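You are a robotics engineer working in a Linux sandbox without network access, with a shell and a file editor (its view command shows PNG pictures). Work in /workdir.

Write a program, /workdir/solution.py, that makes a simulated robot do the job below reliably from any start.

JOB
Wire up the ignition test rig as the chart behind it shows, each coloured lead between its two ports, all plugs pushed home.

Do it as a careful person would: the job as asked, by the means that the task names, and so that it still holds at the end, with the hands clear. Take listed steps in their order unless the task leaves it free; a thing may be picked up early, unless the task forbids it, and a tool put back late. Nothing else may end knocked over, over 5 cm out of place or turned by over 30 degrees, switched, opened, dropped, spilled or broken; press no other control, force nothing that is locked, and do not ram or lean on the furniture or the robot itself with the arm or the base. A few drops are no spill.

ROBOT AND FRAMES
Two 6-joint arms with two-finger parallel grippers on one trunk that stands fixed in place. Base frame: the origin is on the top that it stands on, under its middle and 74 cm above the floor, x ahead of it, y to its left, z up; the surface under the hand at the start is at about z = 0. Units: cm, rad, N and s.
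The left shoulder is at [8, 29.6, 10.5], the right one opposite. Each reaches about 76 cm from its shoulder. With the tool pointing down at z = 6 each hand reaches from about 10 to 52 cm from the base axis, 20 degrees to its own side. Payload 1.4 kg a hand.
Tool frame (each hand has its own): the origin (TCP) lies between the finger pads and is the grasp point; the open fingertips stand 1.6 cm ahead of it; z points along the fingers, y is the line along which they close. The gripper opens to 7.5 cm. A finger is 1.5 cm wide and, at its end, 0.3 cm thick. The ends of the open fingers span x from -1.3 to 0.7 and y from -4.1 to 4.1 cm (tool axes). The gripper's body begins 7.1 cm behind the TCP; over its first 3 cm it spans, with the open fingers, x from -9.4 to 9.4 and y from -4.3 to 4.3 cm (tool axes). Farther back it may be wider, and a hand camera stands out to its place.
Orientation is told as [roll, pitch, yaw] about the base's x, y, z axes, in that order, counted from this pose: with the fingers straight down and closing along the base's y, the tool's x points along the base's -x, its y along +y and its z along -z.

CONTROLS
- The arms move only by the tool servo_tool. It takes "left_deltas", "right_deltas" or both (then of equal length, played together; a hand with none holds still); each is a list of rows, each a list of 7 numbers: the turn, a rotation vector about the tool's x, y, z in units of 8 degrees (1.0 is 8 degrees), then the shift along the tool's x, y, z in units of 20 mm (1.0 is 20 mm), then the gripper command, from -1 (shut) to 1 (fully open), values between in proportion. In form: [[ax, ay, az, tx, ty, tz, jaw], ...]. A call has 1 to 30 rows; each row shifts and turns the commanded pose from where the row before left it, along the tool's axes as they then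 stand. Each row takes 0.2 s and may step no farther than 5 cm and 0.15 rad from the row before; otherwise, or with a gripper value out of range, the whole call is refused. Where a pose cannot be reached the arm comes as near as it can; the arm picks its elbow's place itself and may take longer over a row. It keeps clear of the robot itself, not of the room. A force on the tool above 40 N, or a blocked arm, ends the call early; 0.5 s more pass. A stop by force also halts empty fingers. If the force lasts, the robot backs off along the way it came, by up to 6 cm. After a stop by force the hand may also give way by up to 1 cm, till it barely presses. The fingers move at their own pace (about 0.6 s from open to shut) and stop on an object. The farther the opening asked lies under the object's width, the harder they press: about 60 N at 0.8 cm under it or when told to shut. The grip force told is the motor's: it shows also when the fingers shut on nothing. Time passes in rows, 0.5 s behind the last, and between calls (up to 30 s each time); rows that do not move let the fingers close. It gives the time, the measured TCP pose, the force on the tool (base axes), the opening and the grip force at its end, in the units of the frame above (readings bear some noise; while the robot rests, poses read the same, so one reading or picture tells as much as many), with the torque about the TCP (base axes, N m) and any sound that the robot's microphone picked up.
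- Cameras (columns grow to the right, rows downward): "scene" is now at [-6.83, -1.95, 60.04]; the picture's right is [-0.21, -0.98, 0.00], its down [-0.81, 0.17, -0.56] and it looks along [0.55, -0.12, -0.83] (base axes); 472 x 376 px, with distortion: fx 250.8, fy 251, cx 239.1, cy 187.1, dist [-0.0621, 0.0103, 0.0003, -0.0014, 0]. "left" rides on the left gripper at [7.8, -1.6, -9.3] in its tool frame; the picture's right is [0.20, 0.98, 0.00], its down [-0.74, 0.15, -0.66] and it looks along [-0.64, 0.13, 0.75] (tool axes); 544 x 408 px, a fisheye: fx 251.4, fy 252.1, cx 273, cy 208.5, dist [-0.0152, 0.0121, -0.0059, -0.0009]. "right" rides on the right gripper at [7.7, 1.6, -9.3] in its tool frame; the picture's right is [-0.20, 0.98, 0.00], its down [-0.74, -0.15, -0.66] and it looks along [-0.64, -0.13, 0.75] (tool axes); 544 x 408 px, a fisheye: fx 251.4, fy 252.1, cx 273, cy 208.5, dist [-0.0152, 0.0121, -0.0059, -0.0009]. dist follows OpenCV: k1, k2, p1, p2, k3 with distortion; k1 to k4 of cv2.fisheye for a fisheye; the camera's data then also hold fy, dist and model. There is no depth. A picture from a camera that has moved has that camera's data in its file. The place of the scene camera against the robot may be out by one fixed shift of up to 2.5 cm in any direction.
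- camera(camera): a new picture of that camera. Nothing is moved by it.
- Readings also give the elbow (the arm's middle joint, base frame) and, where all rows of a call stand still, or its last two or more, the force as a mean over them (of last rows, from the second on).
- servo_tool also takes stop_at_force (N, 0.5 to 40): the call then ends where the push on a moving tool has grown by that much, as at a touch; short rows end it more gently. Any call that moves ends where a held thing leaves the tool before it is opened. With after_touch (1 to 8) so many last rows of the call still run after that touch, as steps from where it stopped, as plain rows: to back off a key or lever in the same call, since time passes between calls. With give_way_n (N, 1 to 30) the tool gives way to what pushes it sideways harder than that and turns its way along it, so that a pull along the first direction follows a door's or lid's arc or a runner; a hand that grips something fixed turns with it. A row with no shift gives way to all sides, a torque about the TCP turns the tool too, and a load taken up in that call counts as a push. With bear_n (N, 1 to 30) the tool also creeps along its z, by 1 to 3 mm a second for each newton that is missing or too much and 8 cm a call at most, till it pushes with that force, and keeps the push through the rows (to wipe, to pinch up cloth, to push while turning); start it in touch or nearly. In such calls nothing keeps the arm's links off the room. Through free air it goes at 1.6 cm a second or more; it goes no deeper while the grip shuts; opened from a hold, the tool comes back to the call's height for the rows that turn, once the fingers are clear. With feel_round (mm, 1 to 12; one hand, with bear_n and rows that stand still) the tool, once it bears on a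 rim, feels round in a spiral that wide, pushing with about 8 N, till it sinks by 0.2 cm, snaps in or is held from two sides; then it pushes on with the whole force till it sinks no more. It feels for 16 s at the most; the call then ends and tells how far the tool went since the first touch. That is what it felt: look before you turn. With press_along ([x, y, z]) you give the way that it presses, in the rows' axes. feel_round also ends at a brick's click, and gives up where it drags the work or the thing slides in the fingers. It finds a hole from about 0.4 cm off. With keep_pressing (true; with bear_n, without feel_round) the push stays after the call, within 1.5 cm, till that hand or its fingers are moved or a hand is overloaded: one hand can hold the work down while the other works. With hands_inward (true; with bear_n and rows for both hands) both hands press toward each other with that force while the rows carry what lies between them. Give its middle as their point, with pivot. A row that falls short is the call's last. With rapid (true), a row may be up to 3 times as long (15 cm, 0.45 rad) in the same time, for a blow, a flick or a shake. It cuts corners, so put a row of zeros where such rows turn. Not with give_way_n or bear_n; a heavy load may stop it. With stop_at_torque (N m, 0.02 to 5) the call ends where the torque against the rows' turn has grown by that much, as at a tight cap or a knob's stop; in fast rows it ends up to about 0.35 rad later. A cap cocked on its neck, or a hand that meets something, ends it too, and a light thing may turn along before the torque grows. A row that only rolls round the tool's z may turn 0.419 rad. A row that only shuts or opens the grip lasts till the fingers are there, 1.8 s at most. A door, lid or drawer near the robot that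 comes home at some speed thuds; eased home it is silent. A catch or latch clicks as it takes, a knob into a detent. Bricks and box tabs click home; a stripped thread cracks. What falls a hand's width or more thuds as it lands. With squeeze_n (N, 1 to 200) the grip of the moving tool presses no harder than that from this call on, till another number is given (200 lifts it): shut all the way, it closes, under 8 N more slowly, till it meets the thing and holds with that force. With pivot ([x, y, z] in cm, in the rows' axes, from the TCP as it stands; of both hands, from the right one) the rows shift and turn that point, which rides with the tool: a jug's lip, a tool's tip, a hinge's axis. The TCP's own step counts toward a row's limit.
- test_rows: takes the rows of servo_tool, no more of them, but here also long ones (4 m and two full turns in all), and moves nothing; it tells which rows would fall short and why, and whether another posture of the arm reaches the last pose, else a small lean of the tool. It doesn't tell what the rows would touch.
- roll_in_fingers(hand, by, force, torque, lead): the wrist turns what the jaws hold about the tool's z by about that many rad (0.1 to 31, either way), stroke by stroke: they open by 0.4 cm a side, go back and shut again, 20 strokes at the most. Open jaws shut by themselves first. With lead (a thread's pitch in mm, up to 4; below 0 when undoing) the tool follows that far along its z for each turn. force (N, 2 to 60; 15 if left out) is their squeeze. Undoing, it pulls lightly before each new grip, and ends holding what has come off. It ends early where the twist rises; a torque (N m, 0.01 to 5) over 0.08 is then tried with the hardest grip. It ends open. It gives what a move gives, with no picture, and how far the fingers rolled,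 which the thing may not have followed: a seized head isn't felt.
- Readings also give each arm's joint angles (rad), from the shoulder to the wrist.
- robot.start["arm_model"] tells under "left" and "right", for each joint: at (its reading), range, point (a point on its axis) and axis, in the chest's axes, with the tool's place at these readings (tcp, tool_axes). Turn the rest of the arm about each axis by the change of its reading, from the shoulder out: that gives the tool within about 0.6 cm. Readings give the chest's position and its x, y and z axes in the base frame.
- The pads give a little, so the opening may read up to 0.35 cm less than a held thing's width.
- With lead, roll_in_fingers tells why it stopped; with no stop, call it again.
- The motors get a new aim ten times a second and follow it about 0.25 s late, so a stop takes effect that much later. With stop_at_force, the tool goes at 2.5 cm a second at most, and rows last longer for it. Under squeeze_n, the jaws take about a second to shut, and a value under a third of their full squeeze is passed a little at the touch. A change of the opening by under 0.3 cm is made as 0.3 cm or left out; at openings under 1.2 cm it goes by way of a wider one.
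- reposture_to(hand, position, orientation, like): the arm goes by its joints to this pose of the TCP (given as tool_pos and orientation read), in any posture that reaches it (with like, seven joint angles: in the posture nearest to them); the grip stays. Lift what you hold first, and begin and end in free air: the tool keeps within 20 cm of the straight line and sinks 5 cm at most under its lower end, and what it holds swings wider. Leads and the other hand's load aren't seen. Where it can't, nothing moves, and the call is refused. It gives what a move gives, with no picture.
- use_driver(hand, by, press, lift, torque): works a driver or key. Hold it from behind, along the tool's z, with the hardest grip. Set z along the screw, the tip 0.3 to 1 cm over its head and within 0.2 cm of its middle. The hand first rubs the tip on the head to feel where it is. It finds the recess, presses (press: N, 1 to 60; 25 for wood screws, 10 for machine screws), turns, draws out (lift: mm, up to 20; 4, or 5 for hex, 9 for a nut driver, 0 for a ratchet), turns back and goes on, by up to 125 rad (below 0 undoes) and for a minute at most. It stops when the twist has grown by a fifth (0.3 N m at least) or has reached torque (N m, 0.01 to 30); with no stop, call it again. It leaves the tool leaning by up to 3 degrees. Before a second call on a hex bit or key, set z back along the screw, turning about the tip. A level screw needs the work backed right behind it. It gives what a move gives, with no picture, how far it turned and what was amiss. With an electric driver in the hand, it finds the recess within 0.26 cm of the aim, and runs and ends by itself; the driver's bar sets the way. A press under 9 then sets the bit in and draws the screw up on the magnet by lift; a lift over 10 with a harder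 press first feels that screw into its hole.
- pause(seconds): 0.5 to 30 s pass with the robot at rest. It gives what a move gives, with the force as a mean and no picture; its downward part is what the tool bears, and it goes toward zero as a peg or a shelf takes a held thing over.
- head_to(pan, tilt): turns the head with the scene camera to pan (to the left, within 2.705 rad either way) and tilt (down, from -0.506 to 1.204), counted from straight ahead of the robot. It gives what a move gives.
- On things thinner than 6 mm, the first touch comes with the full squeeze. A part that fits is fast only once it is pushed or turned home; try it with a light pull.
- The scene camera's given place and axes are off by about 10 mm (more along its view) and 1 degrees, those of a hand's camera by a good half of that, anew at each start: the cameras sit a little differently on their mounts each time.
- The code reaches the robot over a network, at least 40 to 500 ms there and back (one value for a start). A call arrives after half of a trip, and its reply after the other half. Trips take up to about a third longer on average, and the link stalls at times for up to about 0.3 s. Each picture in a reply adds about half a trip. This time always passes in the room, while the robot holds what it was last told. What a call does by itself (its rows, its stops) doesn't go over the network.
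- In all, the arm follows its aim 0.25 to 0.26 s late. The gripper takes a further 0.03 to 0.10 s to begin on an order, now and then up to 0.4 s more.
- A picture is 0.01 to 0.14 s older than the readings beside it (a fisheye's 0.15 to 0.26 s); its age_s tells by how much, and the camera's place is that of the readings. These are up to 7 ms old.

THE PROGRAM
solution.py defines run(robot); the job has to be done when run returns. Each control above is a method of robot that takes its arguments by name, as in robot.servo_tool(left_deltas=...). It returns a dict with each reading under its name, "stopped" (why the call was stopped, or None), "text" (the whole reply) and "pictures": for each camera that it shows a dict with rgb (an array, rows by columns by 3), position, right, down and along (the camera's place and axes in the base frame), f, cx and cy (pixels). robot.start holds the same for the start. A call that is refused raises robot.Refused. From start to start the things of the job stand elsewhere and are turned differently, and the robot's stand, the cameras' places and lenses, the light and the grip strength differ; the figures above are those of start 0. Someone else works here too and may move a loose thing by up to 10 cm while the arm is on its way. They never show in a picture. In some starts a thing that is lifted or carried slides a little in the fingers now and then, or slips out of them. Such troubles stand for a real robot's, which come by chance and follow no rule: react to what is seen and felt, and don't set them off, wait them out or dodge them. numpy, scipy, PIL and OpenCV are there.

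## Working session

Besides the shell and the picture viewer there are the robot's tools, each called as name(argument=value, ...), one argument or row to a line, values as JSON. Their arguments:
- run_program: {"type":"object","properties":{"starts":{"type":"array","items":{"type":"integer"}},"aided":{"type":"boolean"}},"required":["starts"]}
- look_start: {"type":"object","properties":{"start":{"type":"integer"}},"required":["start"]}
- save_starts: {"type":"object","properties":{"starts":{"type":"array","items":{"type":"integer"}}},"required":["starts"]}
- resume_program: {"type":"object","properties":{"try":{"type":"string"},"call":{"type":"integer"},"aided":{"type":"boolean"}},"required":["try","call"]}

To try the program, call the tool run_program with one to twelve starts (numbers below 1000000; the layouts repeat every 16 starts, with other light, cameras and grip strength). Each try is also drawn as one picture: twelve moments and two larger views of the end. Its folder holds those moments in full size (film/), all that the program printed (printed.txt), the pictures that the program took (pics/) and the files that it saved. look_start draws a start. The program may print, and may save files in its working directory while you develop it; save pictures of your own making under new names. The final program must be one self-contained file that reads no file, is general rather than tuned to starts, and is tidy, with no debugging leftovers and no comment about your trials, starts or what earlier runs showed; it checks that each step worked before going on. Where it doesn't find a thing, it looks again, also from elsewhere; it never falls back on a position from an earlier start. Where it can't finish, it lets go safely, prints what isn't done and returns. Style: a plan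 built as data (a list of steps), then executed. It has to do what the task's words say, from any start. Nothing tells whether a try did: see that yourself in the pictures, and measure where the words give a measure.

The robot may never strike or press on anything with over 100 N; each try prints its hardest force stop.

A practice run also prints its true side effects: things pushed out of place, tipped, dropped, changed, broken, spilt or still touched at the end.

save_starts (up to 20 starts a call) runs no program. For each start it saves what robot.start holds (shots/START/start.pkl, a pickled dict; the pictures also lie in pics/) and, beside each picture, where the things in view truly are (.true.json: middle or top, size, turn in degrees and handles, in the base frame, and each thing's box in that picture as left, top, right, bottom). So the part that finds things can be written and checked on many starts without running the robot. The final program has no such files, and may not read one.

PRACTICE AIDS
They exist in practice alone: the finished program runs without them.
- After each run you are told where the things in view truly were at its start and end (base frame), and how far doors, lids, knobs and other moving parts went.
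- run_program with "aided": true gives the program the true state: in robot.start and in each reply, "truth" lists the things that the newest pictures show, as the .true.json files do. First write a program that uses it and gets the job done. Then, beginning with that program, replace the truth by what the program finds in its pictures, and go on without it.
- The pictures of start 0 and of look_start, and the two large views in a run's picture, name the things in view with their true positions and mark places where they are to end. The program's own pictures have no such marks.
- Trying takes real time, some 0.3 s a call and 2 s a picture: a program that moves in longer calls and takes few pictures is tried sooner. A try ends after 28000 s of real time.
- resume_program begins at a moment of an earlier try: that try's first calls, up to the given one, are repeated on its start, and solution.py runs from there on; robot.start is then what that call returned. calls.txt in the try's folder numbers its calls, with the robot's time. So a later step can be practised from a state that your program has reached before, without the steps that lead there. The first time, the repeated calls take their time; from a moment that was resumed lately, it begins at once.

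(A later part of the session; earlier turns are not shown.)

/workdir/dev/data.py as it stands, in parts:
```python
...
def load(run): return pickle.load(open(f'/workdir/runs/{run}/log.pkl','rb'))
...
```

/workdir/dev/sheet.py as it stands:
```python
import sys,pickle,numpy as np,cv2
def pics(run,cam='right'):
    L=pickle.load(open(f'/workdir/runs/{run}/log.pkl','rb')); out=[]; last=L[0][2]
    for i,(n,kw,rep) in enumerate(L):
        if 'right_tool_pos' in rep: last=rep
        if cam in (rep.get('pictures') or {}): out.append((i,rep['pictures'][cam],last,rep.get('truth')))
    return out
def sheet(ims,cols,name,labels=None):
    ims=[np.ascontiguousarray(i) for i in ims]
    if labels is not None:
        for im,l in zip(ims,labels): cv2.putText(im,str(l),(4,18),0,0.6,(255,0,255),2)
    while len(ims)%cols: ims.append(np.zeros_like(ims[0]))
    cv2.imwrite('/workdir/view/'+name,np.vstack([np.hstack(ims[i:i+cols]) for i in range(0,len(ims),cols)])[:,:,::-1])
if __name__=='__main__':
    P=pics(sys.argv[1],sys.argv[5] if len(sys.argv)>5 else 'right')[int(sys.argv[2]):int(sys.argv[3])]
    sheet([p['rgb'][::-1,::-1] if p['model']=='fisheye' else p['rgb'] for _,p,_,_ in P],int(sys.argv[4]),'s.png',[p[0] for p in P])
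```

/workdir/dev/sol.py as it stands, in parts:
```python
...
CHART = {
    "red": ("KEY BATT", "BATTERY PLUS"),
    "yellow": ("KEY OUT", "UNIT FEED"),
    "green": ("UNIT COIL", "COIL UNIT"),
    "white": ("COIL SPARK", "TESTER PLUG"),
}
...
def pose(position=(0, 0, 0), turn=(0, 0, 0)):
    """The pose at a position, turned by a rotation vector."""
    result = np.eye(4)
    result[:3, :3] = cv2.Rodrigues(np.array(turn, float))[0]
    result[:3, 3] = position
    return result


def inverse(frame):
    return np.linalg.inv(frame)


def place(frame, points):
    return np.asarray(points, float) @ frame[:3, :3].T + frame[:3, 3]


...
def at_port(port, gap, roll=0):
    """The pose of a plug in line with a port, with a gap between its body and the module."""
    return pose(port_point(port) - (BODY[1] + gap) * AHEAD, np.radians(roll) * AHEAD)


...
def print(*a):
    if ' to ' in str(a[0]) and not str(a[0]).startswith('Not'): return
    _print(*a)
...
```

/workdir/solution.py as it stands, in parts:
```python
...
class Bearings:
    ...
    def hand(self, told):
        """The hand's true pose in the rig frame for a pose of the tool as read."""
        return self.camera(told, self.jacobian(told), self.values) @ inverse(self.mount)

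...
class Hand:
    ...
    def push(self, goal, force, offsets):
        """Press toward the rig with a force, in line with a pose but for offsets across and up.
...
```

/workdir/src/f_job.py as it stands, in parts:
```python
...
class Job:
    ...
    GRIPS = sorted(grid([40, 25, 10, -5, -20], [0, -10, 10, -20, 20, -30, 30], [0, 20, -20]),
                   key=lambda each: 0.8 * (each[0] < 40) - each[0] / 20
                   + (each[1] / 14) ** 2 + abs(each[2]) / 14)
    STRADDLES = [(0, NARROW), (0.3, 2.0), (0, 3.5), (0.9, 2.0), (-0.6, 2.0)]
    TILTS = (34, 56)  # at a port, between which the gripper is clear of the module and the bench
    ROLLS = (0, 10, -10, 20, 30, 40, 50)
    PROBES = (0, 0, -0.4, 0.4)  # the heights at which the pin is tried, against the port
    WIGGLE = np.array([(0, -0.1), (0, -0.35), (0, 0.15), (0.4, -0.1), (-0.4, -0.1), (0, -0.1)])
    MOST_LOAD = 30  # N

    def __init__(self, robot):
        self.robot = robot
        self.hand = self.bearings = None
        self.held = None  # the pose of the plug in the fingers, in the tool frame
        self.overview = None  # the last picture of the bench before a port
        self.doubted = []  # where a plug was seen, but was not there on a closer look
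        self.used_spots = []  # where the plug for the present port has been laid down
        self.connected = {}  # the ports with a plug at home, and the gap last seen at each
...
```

View /workdir/view/s2.png

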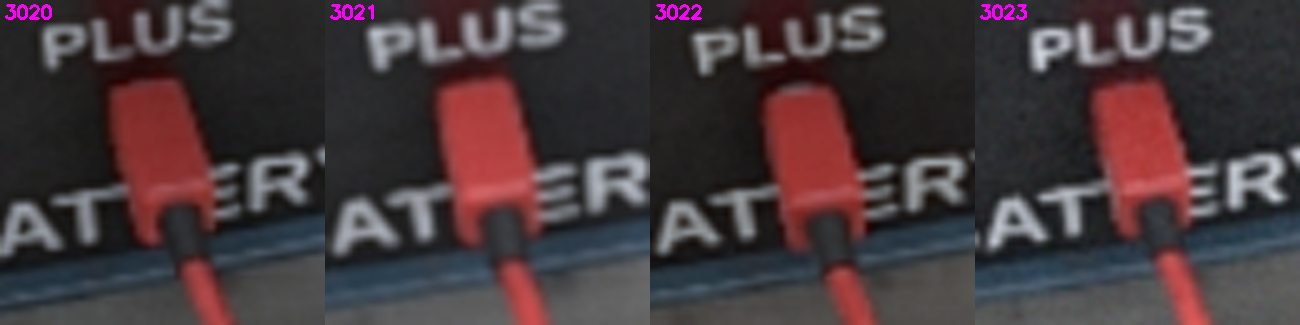

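View /workdir/runs/035_start3013/film.png

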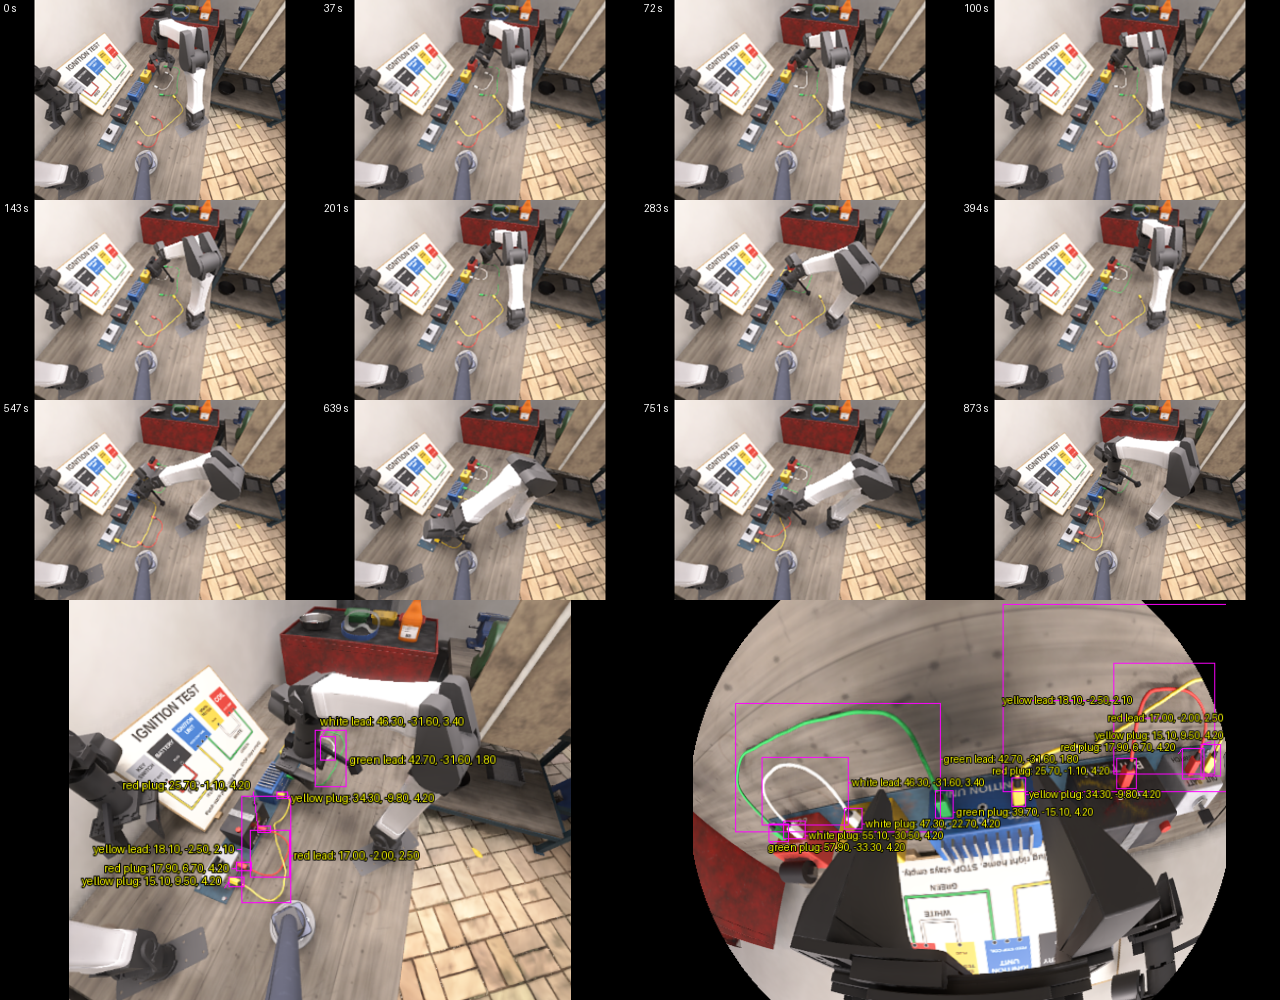

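```bash
cd /workdir/dev; cat > y29.py <<'E'
import glob,pickle
from rp import *
from multiprocessing import Pool
col={p:c for c,ps in CHART.items() for p in ps}
def one(d):
    n=int(d.split('start')[1])%16
    try: L,X,b=pickle.load(open(d+'/log.pkl','rb'))
    except Exception: return []
    rig=pose((37.75,-11.75,0) if n==5 else (41.3,-15.3,0),(0,0,-np.pi/4)); out=[]; seen=set(); pushes=[]
    for l in open(d+'/notes.txt'):
        w=l.split()
        if len(w)>3 and w[1]=='push': pushes.append(l.strip())
        if len(w)>4 and w[1]=='INSPECT':
            if w[-1]!='None' and pushes:
                port=w[3]+' '+w[4]; i=int(w[0])
                tr=[t for t in L[i][2].get('truth') or [] if t['name']==w[2]+' plug']
                if tr:
                    t=min(tr,key=lambda t:np.linalg.norm(place(inverse(rig),t['centre'])-at_port(port,0)[:3,3]))
                    out.append((d.split('/')[-1],i,port,float(w[-1]),place(inverse(rig),t['centre'])-at_port(port,0)[:3,3],t['yaw'],t['tilt'],pushes,n))
            pushes=[]
    return out
ds=sorted(glob.glob('/workdir/runs/02[0-9]*')+glob.glob('/workdir/runs/03[0-4]*')+glob.glob('/workdir/runs/019*'))
with Pool(2) as P: R=sum(P.map(one,ds,1),[])
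pickle.dump(R,open('/tmp/o29.pkl','wb')); print(len(R), R[0][:7])
E
python y29.py; cat > y30.py <<'E'
import pickle,numpy as np
np.set_printoptions(suppress=True,precision=2,linewidth=200)
R=pickle.load(open('/tmp/o29.pkl','rb'))
med={}
for k in {(r[2],r[8]==5) for r in R}: med[k]=np.median([r[4] for r in R if (r[2],r[8]==5)==k],0)
G=np.array([-(r[4]-med[r[2],r[8]==5])[1] for r in R]); print(np.histogram(G,[-1,-.05,-.02,.02,.05,.08,.12,.2,2])[0])
for r,g in zip(R,G):
    if g>0.05 or r[3]>0.05: print(r[0],r[1],r[2],'seen',r[3],'true %.2f'%g,(r[4]-med[r[2],r[8]==5]),r[5],r[6],' '.join(p.split()[2]+p.split()[3][0] for p in r[7]))
E
python y30.py
```

```text
670 ('019_start0', 75, 'COIL SPARK', -0.03, array([-0.04,  0.31, -0.02]), -45.0, 89)
[  0   0 617   0  34   0   3  16]
019_start0 424 KEY BATT seen 0.42 true 0.49 [-0.07 -0.49  0.  ] -45.0 90 4F 8F 9F 10F 0F
019_start12 246 UNIT COIL seen 0.39 true 0.42 [ 0.   -0.42  0.  ] -45.0 90 4F 8F 9F 10F 0F
019_start12 354 COIL UNIT seen -0.11 true 0.07 [ 0.07 -0.07  0.  ] -45.0 89 4F 8F 11T 14T 0T
019_start13 117 TESTER PLUG seen -0.0 true 0.07 [ 0.07 -0.07  0.  ] -45.0 89 4F 8F 11T 14T 0T
019_start13 217 COIL UNIT seen -0.09 true 0.07 [ 0.07 -0.07  0.  ] -45.0 89 4F 8F 11F 14T 17T 0T
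019_start13 443 BATTERY PLUS seen 0.11 true 0.14 [-0.   -0.14  0.  ] -45.0 90 4F 8F 9T 12T 0T
019_start14 71 TESTER PLUG seen 0.39 true 0.42 [ 0.   -0.42  0.  ] -46.0 90 4F 8F 9F 10F 0F
019_start14 274 COIL UNIT seen -0.09 true 0.07 [ 0.07 -0.07  0.  ] -45.0 89 4F 8F 11T 14T 0T
019_start2 170 UNIT COIL seen 0.51 true 0.49 [-0.07 -0.49 -0.1 ] -45.0 92 4F 8F 9F 10F 0F
019_start2 556 KEY BATT seen 0.12 true 0.28 [ 0.   -0.28  0.  ] -45.0 90 4F 8F 11F 14F 17F 20F 23F 26F 29F 0F
019_start2 573 KEY BATT seen 0.15 true 0.28 [ 0.   -0.28  0.  ] -45.0 90 8F 14F 19F 23F
019_start9 223 UNIT COIL seen 0.41 true 0.49 [-0.07 -0.49  0.  ] -45.0 89 4F 8F 9F 10F 0F
019_start9 239 UNIT COIL seen 0.02 true 0.07 [-0.07 -0.07  0.  ] -46.0 89 9F 10T 13T 0T
019_start9 464 KEY BATT seen 0.05 true 0.14 [ 0.   -0.14  0.  ] -46.0 91 4F 8F 11F 14F 17T 20T 0T
019_start9 511 BATTERY PLUS seen 0.24 true 0.14 [-0.   -0.14  0.  ] -44.0 91 4F 8F 11F 14F 17F 20T 23T 0T
019_start9 528 BATTERY PLUS seen 0.19 true 0.21 [-0.07 -0.21  0.  ] -45.0 91 8F 14F 19F 23F
019_start9 545 BATTERY PLUS seen 0.21 true 0.21 [-0.07 -0.21  0.  ] -46.0 91 8F 14F 19F
019_start9 562 BATTERY PLUS seen 0.16 true 0.07 [-0.07 -0.07  0.  ] -45.0 91 8F 14F 19F
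020_start1 403 BATTERY PLUS seen 0.06 true 0.07 [-0.07 -0.07  0.  ] -45.0 90 4F 8F 11F 14F 17F 20T 23T 0T
020_start13 279 COIL UNIT seen -0.1 true 0.07 [ 0.07 -0.07  0.  ] -45.0 89 4F 8F 11F 14T 17T 0T
020_start9 349 COIL UNIT seen -0.11 true 0.07 [ 0.07 -0.07  0.  ] -45.0 89 4F 8F 11F 14T 17T 0T
022_start12 272 COIL UNIT seen -0.07 true 0.07 [ 0.07 -0.07  0.  ] -45.0 91 4F 8F 11T 14T 0T
022_start12 464 KEY OUT seen 0.06 true -0.00 [0. 0. 0.] -44.0 91 4F 8F 11F 14F 17T 20T 0T
022_start18 222 COIL UNIT seen -0.05 true 0.07 [ 0.07 -0.07  0.  ] -45.0 89 4F 8F 11T 14T 0T
022_start19 313 BATTERY PLUS seen 0.08 true 0.07 [-0.07 -0.07  0.  ] -45.0 90 4F 8F 11F 14T 17T 0T
022_start27 184 COIL UNIT seen -0.08 true 0.07 [ 0.07 -0.07  0.  ] -45.0 89 4F 8F 11T 14T 0T
025_start16 567 BATTERY PLUS seen 0.09 true -0.00 [0. 0. 0.] -45.0 92 4F 8F 11F 14F 17F 20F 23T 23T 0T
025_start20 246 COIL UNIT seen -0.09 true 0.07 [ 0.07 -0.07  0.  ] -45.0 89 4F 8F 11F 14T 17T 0T
025_start22 230 COIL UNIT seen -0.1 true 0.07 [ 0.07 -0.07  0.  ] -45.0 89 4F 8F 11F 14T 17T 0T
025_start26 184 COIL UNIT seen -0.08 true 0.07 [ 0.07 -0.07  0.  ] -45.0 89 4F 8F 11T 14T 0T
025_start26 303 KEY BATT seen 0.33 true 0.28 [ 0.   -0.28 -0.1 ] -45.0 92 4F 8F 0F 4F 8F 11F 14F 17F 20F 23F 26F 29F 0F
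025_start30 333 BATTERY PLUS seen 0.19 true 0.21 [-0.07 -0.21  0.  ] -45.0 89 4F 8F 11F 14F 17F 20F 23F 26F 29F 0F
025_start46 235 COIL UNIT seen -0.04 true 0.07 [ 0.07 -0.07  0.  ] -45.0 89 4F 8F 11T 14T 0T
025_start46 336 BATTERY PLUS seen 0.22 true 0.28 [ 0.   -0.28  0.  ] -44.0 89 4F 8F 11F 14F 17F 20F 23F 26F 29F 0F
027_start69 458 KEY BATT seen -0.02 true 0.07 [-0.07 -0.07  0.  ] -45.0 91 4F 8F 11F 14F 17T 20T 0T
027_start69 558 BATTERY PLUS seen 0.06 true -0.00 [0. 0. 0.] -45.0 91 4F 8F 11F 14T 17T 0T
028_start101 465 UNIT FEED seen -0.1 true 0.07 [-0.07 -0.07  0.  ] -45.0 90 4F 8F 11F 14F 17F 20F 23T 23T 0T
028_start101 558 KEY BATT seen 0.03 true 0.07 [-0.07 -0.07  0.  ] -45.0 91 4F 8F 11F 14F 17F 20T 23T 0T
028_start101 677 BATTERY PLUS seen 0.06 true 0.07 [ 0.07 -0.07  0.  ] -45.0 91 4F 8F 11F 14F 17T 20T 0T
028_start52 191 UNIT COIL seen 0.02 true 0.07 [-0.07 -0.07  0.  ] -45.0 89 4F 8F 11F 14F 17F 20T 23T 0T
028_start52 245 COIL UNIT seen -0.12 true 0.07 [ 0.07 -0.07  0.  ] -45.0 89 4F 8F 11F 14T 17T 0T
028_start52 341 BATTERY PLUS seen 0.1 true 0.07 [-0.07 -0.07  0.  ] -45.0 89 4F 8F 11F 14F 17F 20T 23T 0T
028_start61 235 COIL UNIT seen -0.11 true 0.07 [ 0.07 -0.07  0.  ] -45.0 89 4F 8F 11F 14T 17T 0T
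028_start63 230 COIL UNIT seen -0.09 true 0.07 [ 0.07 -0.07  0.  ] -45.0 89 4F 8F 11T 14T 0T
028_start85 423 UNIT FEED seen 0.82 true 0.78 [-0.07 -0.78 -0.1 ] -45.0 92 4F 8F 0F 4F 8F 0F 4F 8F 0F 4F 8F 0F
028_start85 441 UNIT FEED seen 0.0 true 0.07 [-0.07 -0.07  0.  ] -45.0 92 8F 14F 19F 23T 0T
028_start85 526 KEY BATT seen 0.03 true 0.07 [-0.07 -0.07  0.  ] -45.0 92 4F 8F 11F 14F 17F 20F 23T 23T 0T
028_start85 701 BATTERY PLUS seen 0.3 true 0.21 [ 0.07 -0.21  0.  ] -44.0 91 4F 8F 11F 14F 17F 20F 23F 26F 29F 0F
028_start85 791 BATTERY PLUS seen 0.28 true 0.21 [ 0.07 -0.21  0.  ] -45.0 91 4F 8F 11F 14F 17F 20F 23F 26F 29F 0F
032_start165 618 BATTERY PLUS seen 0.1 true -0.00 [0. 0. 0.] -45.0 91 4F 8F 11F 14F 17T 20T 0T
032_start181 354 UNIT FEED seen -0.03 true 0.07 [-0.07 -0.07  0.  ] -45.0 89 4F 8F 11F 14F 17F 20T 23T 0T
032_start50 221 COIL UNIT seen -0.14 true 0.07 [ 0.07 -0.07  0.  ] -45.0 89 4F 8F 11F 14F 17T 20T 0T
032_start51 313 BATTERY PLUS seen -0.0 true 0.07 [-0.07 -0.07  0.  ] -45.0 90 4F 8F 11F 14F 17T 20T 0T
032_start57 741 COIL UNIT seen 0.02 true 0.21 [ 0.07 -0.21  0.  ] -45.0 90 4F 8F 11F 14T 17T 0T
032_start59 183 COIL UNIT seen -0.08 true 0.07 [ 0.07 -0.07  0.  ] -45.0 89 4F 8F 11T 14T 0T
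032_start68 279 COIL UNIT seen -0.11 true 0.07 [ 0.07 -0.07  0.  ] -45.0 89 4F 8F 11T 14T 0T
034_start20 191 UNIT COIL seen -0.03 true 0.07 [-0.07 -0.07  0.  ] -46.0 89 4F 8F 11F 14F 17F 20T 23T 0T
```

```bash
cd /workdir/dev; cat > y31.py <<'E'
import pickle,numpy as np,re
R=pickle.load(open('/tmp/o29.pkl','rb'))
for r in R:
    if (r[0],r[1]) in (('028_start52',341),('032_start165',618),('032_start57',741),('025_start16',567),('028_start101',677),('028_start48',0)):
        print(r[0],r[2],r[3]); N=open(f'/workdir/runs/{r[0]}/notes.txt').read().split('\n')
        print('\n'.join([l for l in N if l[:4].strip().isdigit() and r[1]-32<int(l[:4])<r[1] and ('held' in l)][-1:]))
        print('\n'.join(r[7][-6:]))
good=[r for r in R if r[2]=='BATTERY PLUS' and r[3]<0.0 and r[0][:3]>'027'][:3]
for r in good: print('GOOD',r[0],r[3]); print('\n'.join(r[7][-5:]))
E
python y31.py; python - <<'E'
import pickle
L,X,b=pickle.load(open('/workdir/runs/028_start52/log.pkl','rb'))
for i in range(332,338): print(i,L[i][2].get('heard'))
E
```

```text
025_start16 BATTERY PLUS 0.09
 541    held 48.70 -0.15 -0.43
556    push 14 False [-0.02 -0.42 -0.03] [-0.14 0.16 -0.26] 1.09 [1.40 0.60 -9.70]
557    push 17 False [-0.01 -0.24 -0.03] [-0.48 -0.00 -0.21] 1.09 [-7.00 -7.40 -3.70]
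558    push 20 False [0.01 -0.08 0.07] [-0.54 0.14 -0.32] 1.09 [-5.80 -4.70 -6.80]
559    push 23 True [0.04 0.16 0.08] [-0.19 0.01 -0.21] 1.09 [-11.10 -9.10 -6.10]
560    push 23 True [0.04 0.23 0.09] [-0.70 -0.12 0.01] 1.09 [-13.00 -10.90 -4.70]
561    push 0 True [-0.03 -0.07 -0.23] [-1.23 0.20 0.28] 1.09 [-2.70 -2.50 1.00]
028_start101 BATTERY PLUS 0.06
 652    held 42.98 -0.40 -0.34
665    push 8 False [0.05 -0.47 0.02] [0.48 -1.02 -1.66] 1.09 [0.30 -0.80 -4.30]
667    push 11 False [0.01 -0.44 0.04] [-0.08 -0.47 -1.33] 1.09 [-0.30 1.20 -5.80]
668    push 14 False [0.06 -0.28 0.03] [0.22 -0.30 -1.05] 1.09 [-4.30 -2.10 -2.60]
669    push 17 True [0.05 -0.01 0.06] [0.39 -0.26 -1.24] 1.09 [-5.80 -3.20 -3.80]
670    push 20 True [0.04 0.17 0.19] [-0.29 -0.65 -1.19] 1.09 [-9.10 -10.20 -10.60]
671    push 0 True [-0.07 -0.20 -0.10] [-0.69 -0.65 -0.79] 1.09 [0.90 1.50 -1.10]
028_start52 BATTERY PLUS 0.1
 316    held 41.38 -0.02 -0.36
330    push 11 False [0.07 -0.25 -0.01] [0.19 -1.01 -0.50] 1.09 [-3.20 -2.10 -8.70]
331    push 14 False [0.11 0.01 0.06] [0.02 -0.92 -0.31] 1.09 [-3.90 -3.10 -6.70]
332    push 17 False [0.09 0.26 0.07] [0.01 -1.09 -0.46] 1.09 [-4.20 -4.50 -5.80]
333    push 20 True [0.10 0.51 0.17] [0.07 -1.01 -0.61] 1.09 [-9.20 -9.20 -11.50]
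334    push 23 True [0.14 0.50 0.18] [-0.79 -0.90 -0.59] 1.09 [-15.30 -12.30 -2.90]
335    push 0 True [0.02 0.10 -0.17] [-0.90 -0.90 -0.08] 1.09 [0.10 -1.00 3.90]
032_start165 BATTERY PLUS 0.1
 596    held 41.19 -0.38 -0.41
606    push 8 False [0.09 -0.56 0.04] [1.41 0.25 -0.21] 1.09 [2.00 3.10 -8.40]
608    push 11 False [0.04 -0.34 -0.05] [1.15 0.31 -0.00] 1.09 [0.00 1.20 -12.20]
609    push 14 False [0.05 -0.08 -0.01] [0.81 0.22 -0.02] 1.09 [-1.00 1.80 -6.40]
610    push 17 True [0.08 0.26 0.05] [0.82 0.39 0.07] 1.09 [-6.40 -4.70 -8.00]
611    push 20 True [0.05 0.37 0.09] [0.24 0.22 -0.20] 1.09 [-7.90 -5.80 -3.60]
612    push 0 True [0.03 0.05 -0.13] [-0.26 0.21 0.66] 1.09 [1.40 3.10 -3.30]
032_start57 COIL UNIT 0.02
 716    held 36.71 0.09 -0.52
729    push 4 False [0.01 -0.66 -0.07] [0.23 -0.95 0.55] 1.10 [-6.40 -0.10 -2.90]
730    push 8 False [-0.08 -0.11 -0.09] [0.58 -1.34 0.91] 1.10 [-8.80 -3.30 -2.70]
732    push 11 False [-0.05 0.15 -0.15] [-0.47 -1.77 0.60] 1.10 [-11.00 -5.20 -1.20]
733    push 14 True [-0.15 0.55 -0.18] [-0.07 -2.07 0.74] 1.10 [-14.00 -8.70 -1.90]
734    push 17 True [-0.28 0.71 -0.15] [-0.92 -1.24 0.35] 1.10 [-19.10 -13.20 0.70]
735    push 0 True [0.10 0.11 -0.13] [-1.27 -1.20 -0.40] 1.10 [5.20 -3.00 3.00]
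GOOD 028_start133 -0.02
490    push 4 False [-0.06 -0.68 0.05] [-0.05 -1.55 -1.33] 1.10 [0.80 1.00 -2.10]
491    push 8 False [-0.01 -0.29 0.08] [0.20 -1.55 -1.05] 1.10 [-3.00 0.00 -1.20]
493    push 11 True [-0.12 0.05 0.03] [0.19 -1.40 -0.78] 1.10 [-4.30 -1.50 -3.30]
494    push 14 True [-0.11 0.16 0.07] [-0.47 -1.73 -0.29] 1.10 [-9.30 -7.70 1.90]
495    push 0 True [-0.17 -0.06 -0.09] [-1.00 -1.53 -0.38] 1.10 [-0.30 -3.10 1.30]
GOOD 028_start48 -0.01
294    push 8 False [0.17 -0.58 0.11] [0.74 -0.21 -0.35] 1.11 [-1.40 -0.40 -7.50]
296    push 11 False [0.07 -0.32 -0.02] [0.32 -0.08 -0.16] 1.11 [-2.60 -1.50 -1.10]
297    push 14 True [0.07 0.16 0.04] [0.62 -0.26 -0.14] 1.11 [-5.50 -4.10 -8.20]
298    push 17 True [0.14 0.23 0.05] [-0.43 0.08 -0.24] 1.11 [-11.20 -10.30 1.10]
299    push 0 True [0.04 -0.01 -0.18] [-0.72 0.19 0.05] 1.11 [-2.70 -2.30 4.80]
GOOD 028_start49 -0.01
420    push 14 False [-0.02 0.03 0.15] [0.26 -0.12 -0.11] 1.07 [-6.60 -4.80 0.80]
421    push 17 False [0.01 0.10 0.21] [-0.08 -0.04 0.02] 1.07 [-10.60 -9.20 -3.70]
422    push 20 True [-0.01 0.50 0.22] [0.44 -0.21 -0.13] 1.07 [-9.80 -7.80 -4.50]
423    push 23 True [0.01 0.55 0.24] [-0.37 -0.08 -0.19] 1.07 [-10.60 -11.20 1.20]
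424    push 0 True [-0.00 0.19 -0.08] [-0.88 -0.12 0.06] 1.07 [-0.40 1.10 4.60]
332 None
333 snap
334 None
335 None
336 None
337 None
```

```bash
cd /workdir/dev; cat > y32.py <<'E'
import pickle,numpy as np,re
np.set_printoptions(suppress=True,precision=2,linewidth=200)
R=[r for r in pickle.load(open('/tmp/o29.pkl','rb')) if r[0][:3]>='025']
def load(p): return np.array(list(map(float,re.findall(r'\[([^\]]*)\]',p)[-1].split())))
rows=[]
for r in R:
    T=[p for p in r[7] if p.split()[3]=='True' and p.split()[2]!='0']
    if len(T)>=2: 
        a,b=load(T[-2]),load(T[-1]); rows.append((r[2],float(T[-2].split()[2]),np.linalg.norm(a),np.linalg.norm(b),-(b[0]+b[1])*.707,r[3]))
for k in sorted({r[0] for r in rows}):
    D=np.array([r[1:] for r in rows if r[0]==k]); g=D[:,4]-np.median(D[:,4])
    print(k.ljust(13),len(D),'snap cmd',np.quantile(D[:,0],[0,.5,1]),'load@snap',np.quantile(D[:,1],[0,.5,1]),'load@seat',np.quantile(D[:,2],[0,.5,.9,1]),'gap',np.quantile(g,[.05,.95,1]),'corr',np.corrcoef(D[:,0],g)[0,1].round(2))
E
python y32.py; grep -n -A16 "def press" ../src/f_job.py; grep -a -h STOP ../runs/02[5-9]*/notes.txt ../runs/03*/notes.txt | cut -c1-150 | head
```

```text
BATTERY PLUS  54 snap cmd [ 8. 17. 23.] load@snap [ 4.46 10.46 18.38] load@seat [ 8.87 15.44 19.56 25.22] gap [-0.04  0.07  0.1 ] corr 0.01
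COIL SPARK    52 snap cmd [11. 11. 17.] load@snap [ 8.27 13.11 19.96] load@seat [12.65 18.27 22.75 25.42] gap [-0.04  0.06  0.09] corr -0.26
COIL UNIT     52 snap cmd [11. 14. 17.] load@snap [10.46 15.5  20.75] load@seat [17.24 21.16 23.2  24.6 ] gap [-0.04  0.03  0.12] corr -0.05
KEY BATT      52 snap cmd [11. 17. 23.] load@snap [ 5.06  9.44 16.12] load@seat [ 7.36 16.13 19.8  21.71] gap [-0.03  0.06  0.07] corr 0.11
KEY OUT       52 snap cmd [11. 14. 23.] load@snap [ 4.62  9.62 15.69] load@seat [ 7.94 14.06 18.41 19.62] gap [-0.13  0.05  0.07] corr -0.03
TESTER PLUG   52 snap cmd [11. 14. 17.] load@snap [ 7.49 12.23 17.67] load@seat [14.   19.01 21.63 23.03] gap [-0.02  0.02  0.03] corr 0.05
UNIT COIL     52 snap cmd [17. 20. 23.] load@snap [ 9.17 15.77 23.21] load@seat [11.77 19.53 22.98 25.68] gap [-0.04  0.03  0.04] corr -0.18
UNIT FEED     51 snap cmd [14. 20. 23.] load@snap [ 9.82 14.52 20.63] load@seat [11.78 18.82 22.18 24.65] gap [-0.05  0.03  0.04] corr -0.27
385:    def press(self, home, forces):
386-        """Push the plug in harder and harder, wiggling it, till it snaps, and then seat it."""
387-        hand, goal = self.hand, home @ inverse(self.held)
388-        with suppress(Trouble):
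389-            for force in forces:
390-                hand.push(goal, force, self.WIGGLE)
391-                if hand.load > self.MOST_LOAD:
392-                    break
393-                if hand.snapped:
394-                    hand.push(goal, min(force + 3, 23), self.WIGGLE / 2)
395-                    break
396-        hand.push(goal, 0, [(0, 0)])
397-
398-    def pull_out(self, reason):
399-        """Draw the plug back from its port, and give this try up."""
400-        self.hand.steer(shifted(self.hand.where(), -4 * AHEAD), 0.3)
401-        raise Trouble(reason)
 401 STOP ["right hand out of reach, approached as far as the arm can: row 1 (row 1: the arm can't take that pose from this posture; short by 0.0 cm a
 278 STOP ["right hand out of reach, approached as far as the arm can: row 1 (row 1: the arm would meet the robot's body; short by 0.5 cm and 0.0 rad)
 299 STOP ["right hand out of reach, approached as far as the arm can: row 1 (row 1: the arm would meet the robot's body; short by 0.4 cm and 0.0 rad)
 415 STOP ['stopped in row 7 (right hand): the force on the tool passed its limit at 40 N (the readings are from after the stop); the commanded pose i
 417 STOP ['stopped in row 2 (right hand): the force on the tool passed its limit at 45 N (the readings are from after the stop); the commanded pose i
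 434 STOP ['stopped in row 3 (right hand): the force on the tool passed its limit at 40 N (the readings are from after the stop); the commanded pose i
 713 STOP ['stopped in row 5 (right hand): the force on the tool passed its limit at 46 N (the readings are from after the stop); the commanded pose i
 802 STOP ['stopped in row 6 (right hand): the force on the tool passed its limit at 45 N (the readings are from after the stop); the commanded pose i
```

```bash
cd /workdir/src; python - <<'E'
def sub(f,a,b):
    s=open(f).read(); assert s.count(a)==1,(f,a,s.count(a)); open(f,'w').write(s.replace(a,b))
sub('f_job.py','''                if hand.load > self.MOST_LOAD:
                    break
                if hand.snapped:
                    hand.push(goal, min(force + 3, 23), self.WIGGLE / 2)
                    break
''','''                if hand.snapped or hand.load > self.MOST_LOAD:
                    break
            for more in (3, 6):
                if hand.snapped and hand.load < self.SEATING_LOAD:
                    hand.push(goal, force + more, self.WIGGLE / 2)
''')
sub('f_job.py','''    MOST_LOAD = 30  # N
''','''    MOST_LOAD, SEATING_LOAD = 30, 23  # N, above which no harder push follows, before and after a snap
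''')
E
cd ../dev; ./mk.sh final; cd ..; python -c "import solution; print('ok')"; awk 'length>104 {print FNR": "length}' solution.py; diff /tmp/final_035.py solution.py; md5sum solution.py; cp solution.py /tmp/final_036.py; rm -rf /tmp/src_036; cp -r src /tmp/src_036
```

```text
ok
1059c1059
<     MOST_LOAD = 30  # N
---
>     MOST_LOAD, SEATING_LOAD = 30, 23  # N, above which no harder push follows, before and after a snap
1383,1386c1383
<                 if hand.load > self.MOST_LOAD:
<                     break
<                 if hand.snapped:
<                     hand.push(goal, min(force + 3, 23), self.WIGGLE / 2)
---
>                 if hand.snapped or hand.load > self.MOST_LOAD:
1387a1385,1387
>             for more in (3, 6):
>                 if hand.snapped and hand.load < self.SEATING_LOAD:
>                     hand.push(goal, force + more, self.WIGGLE / 2)
439d6d95214bdc0913442e2bb77271bc  solution.py
```

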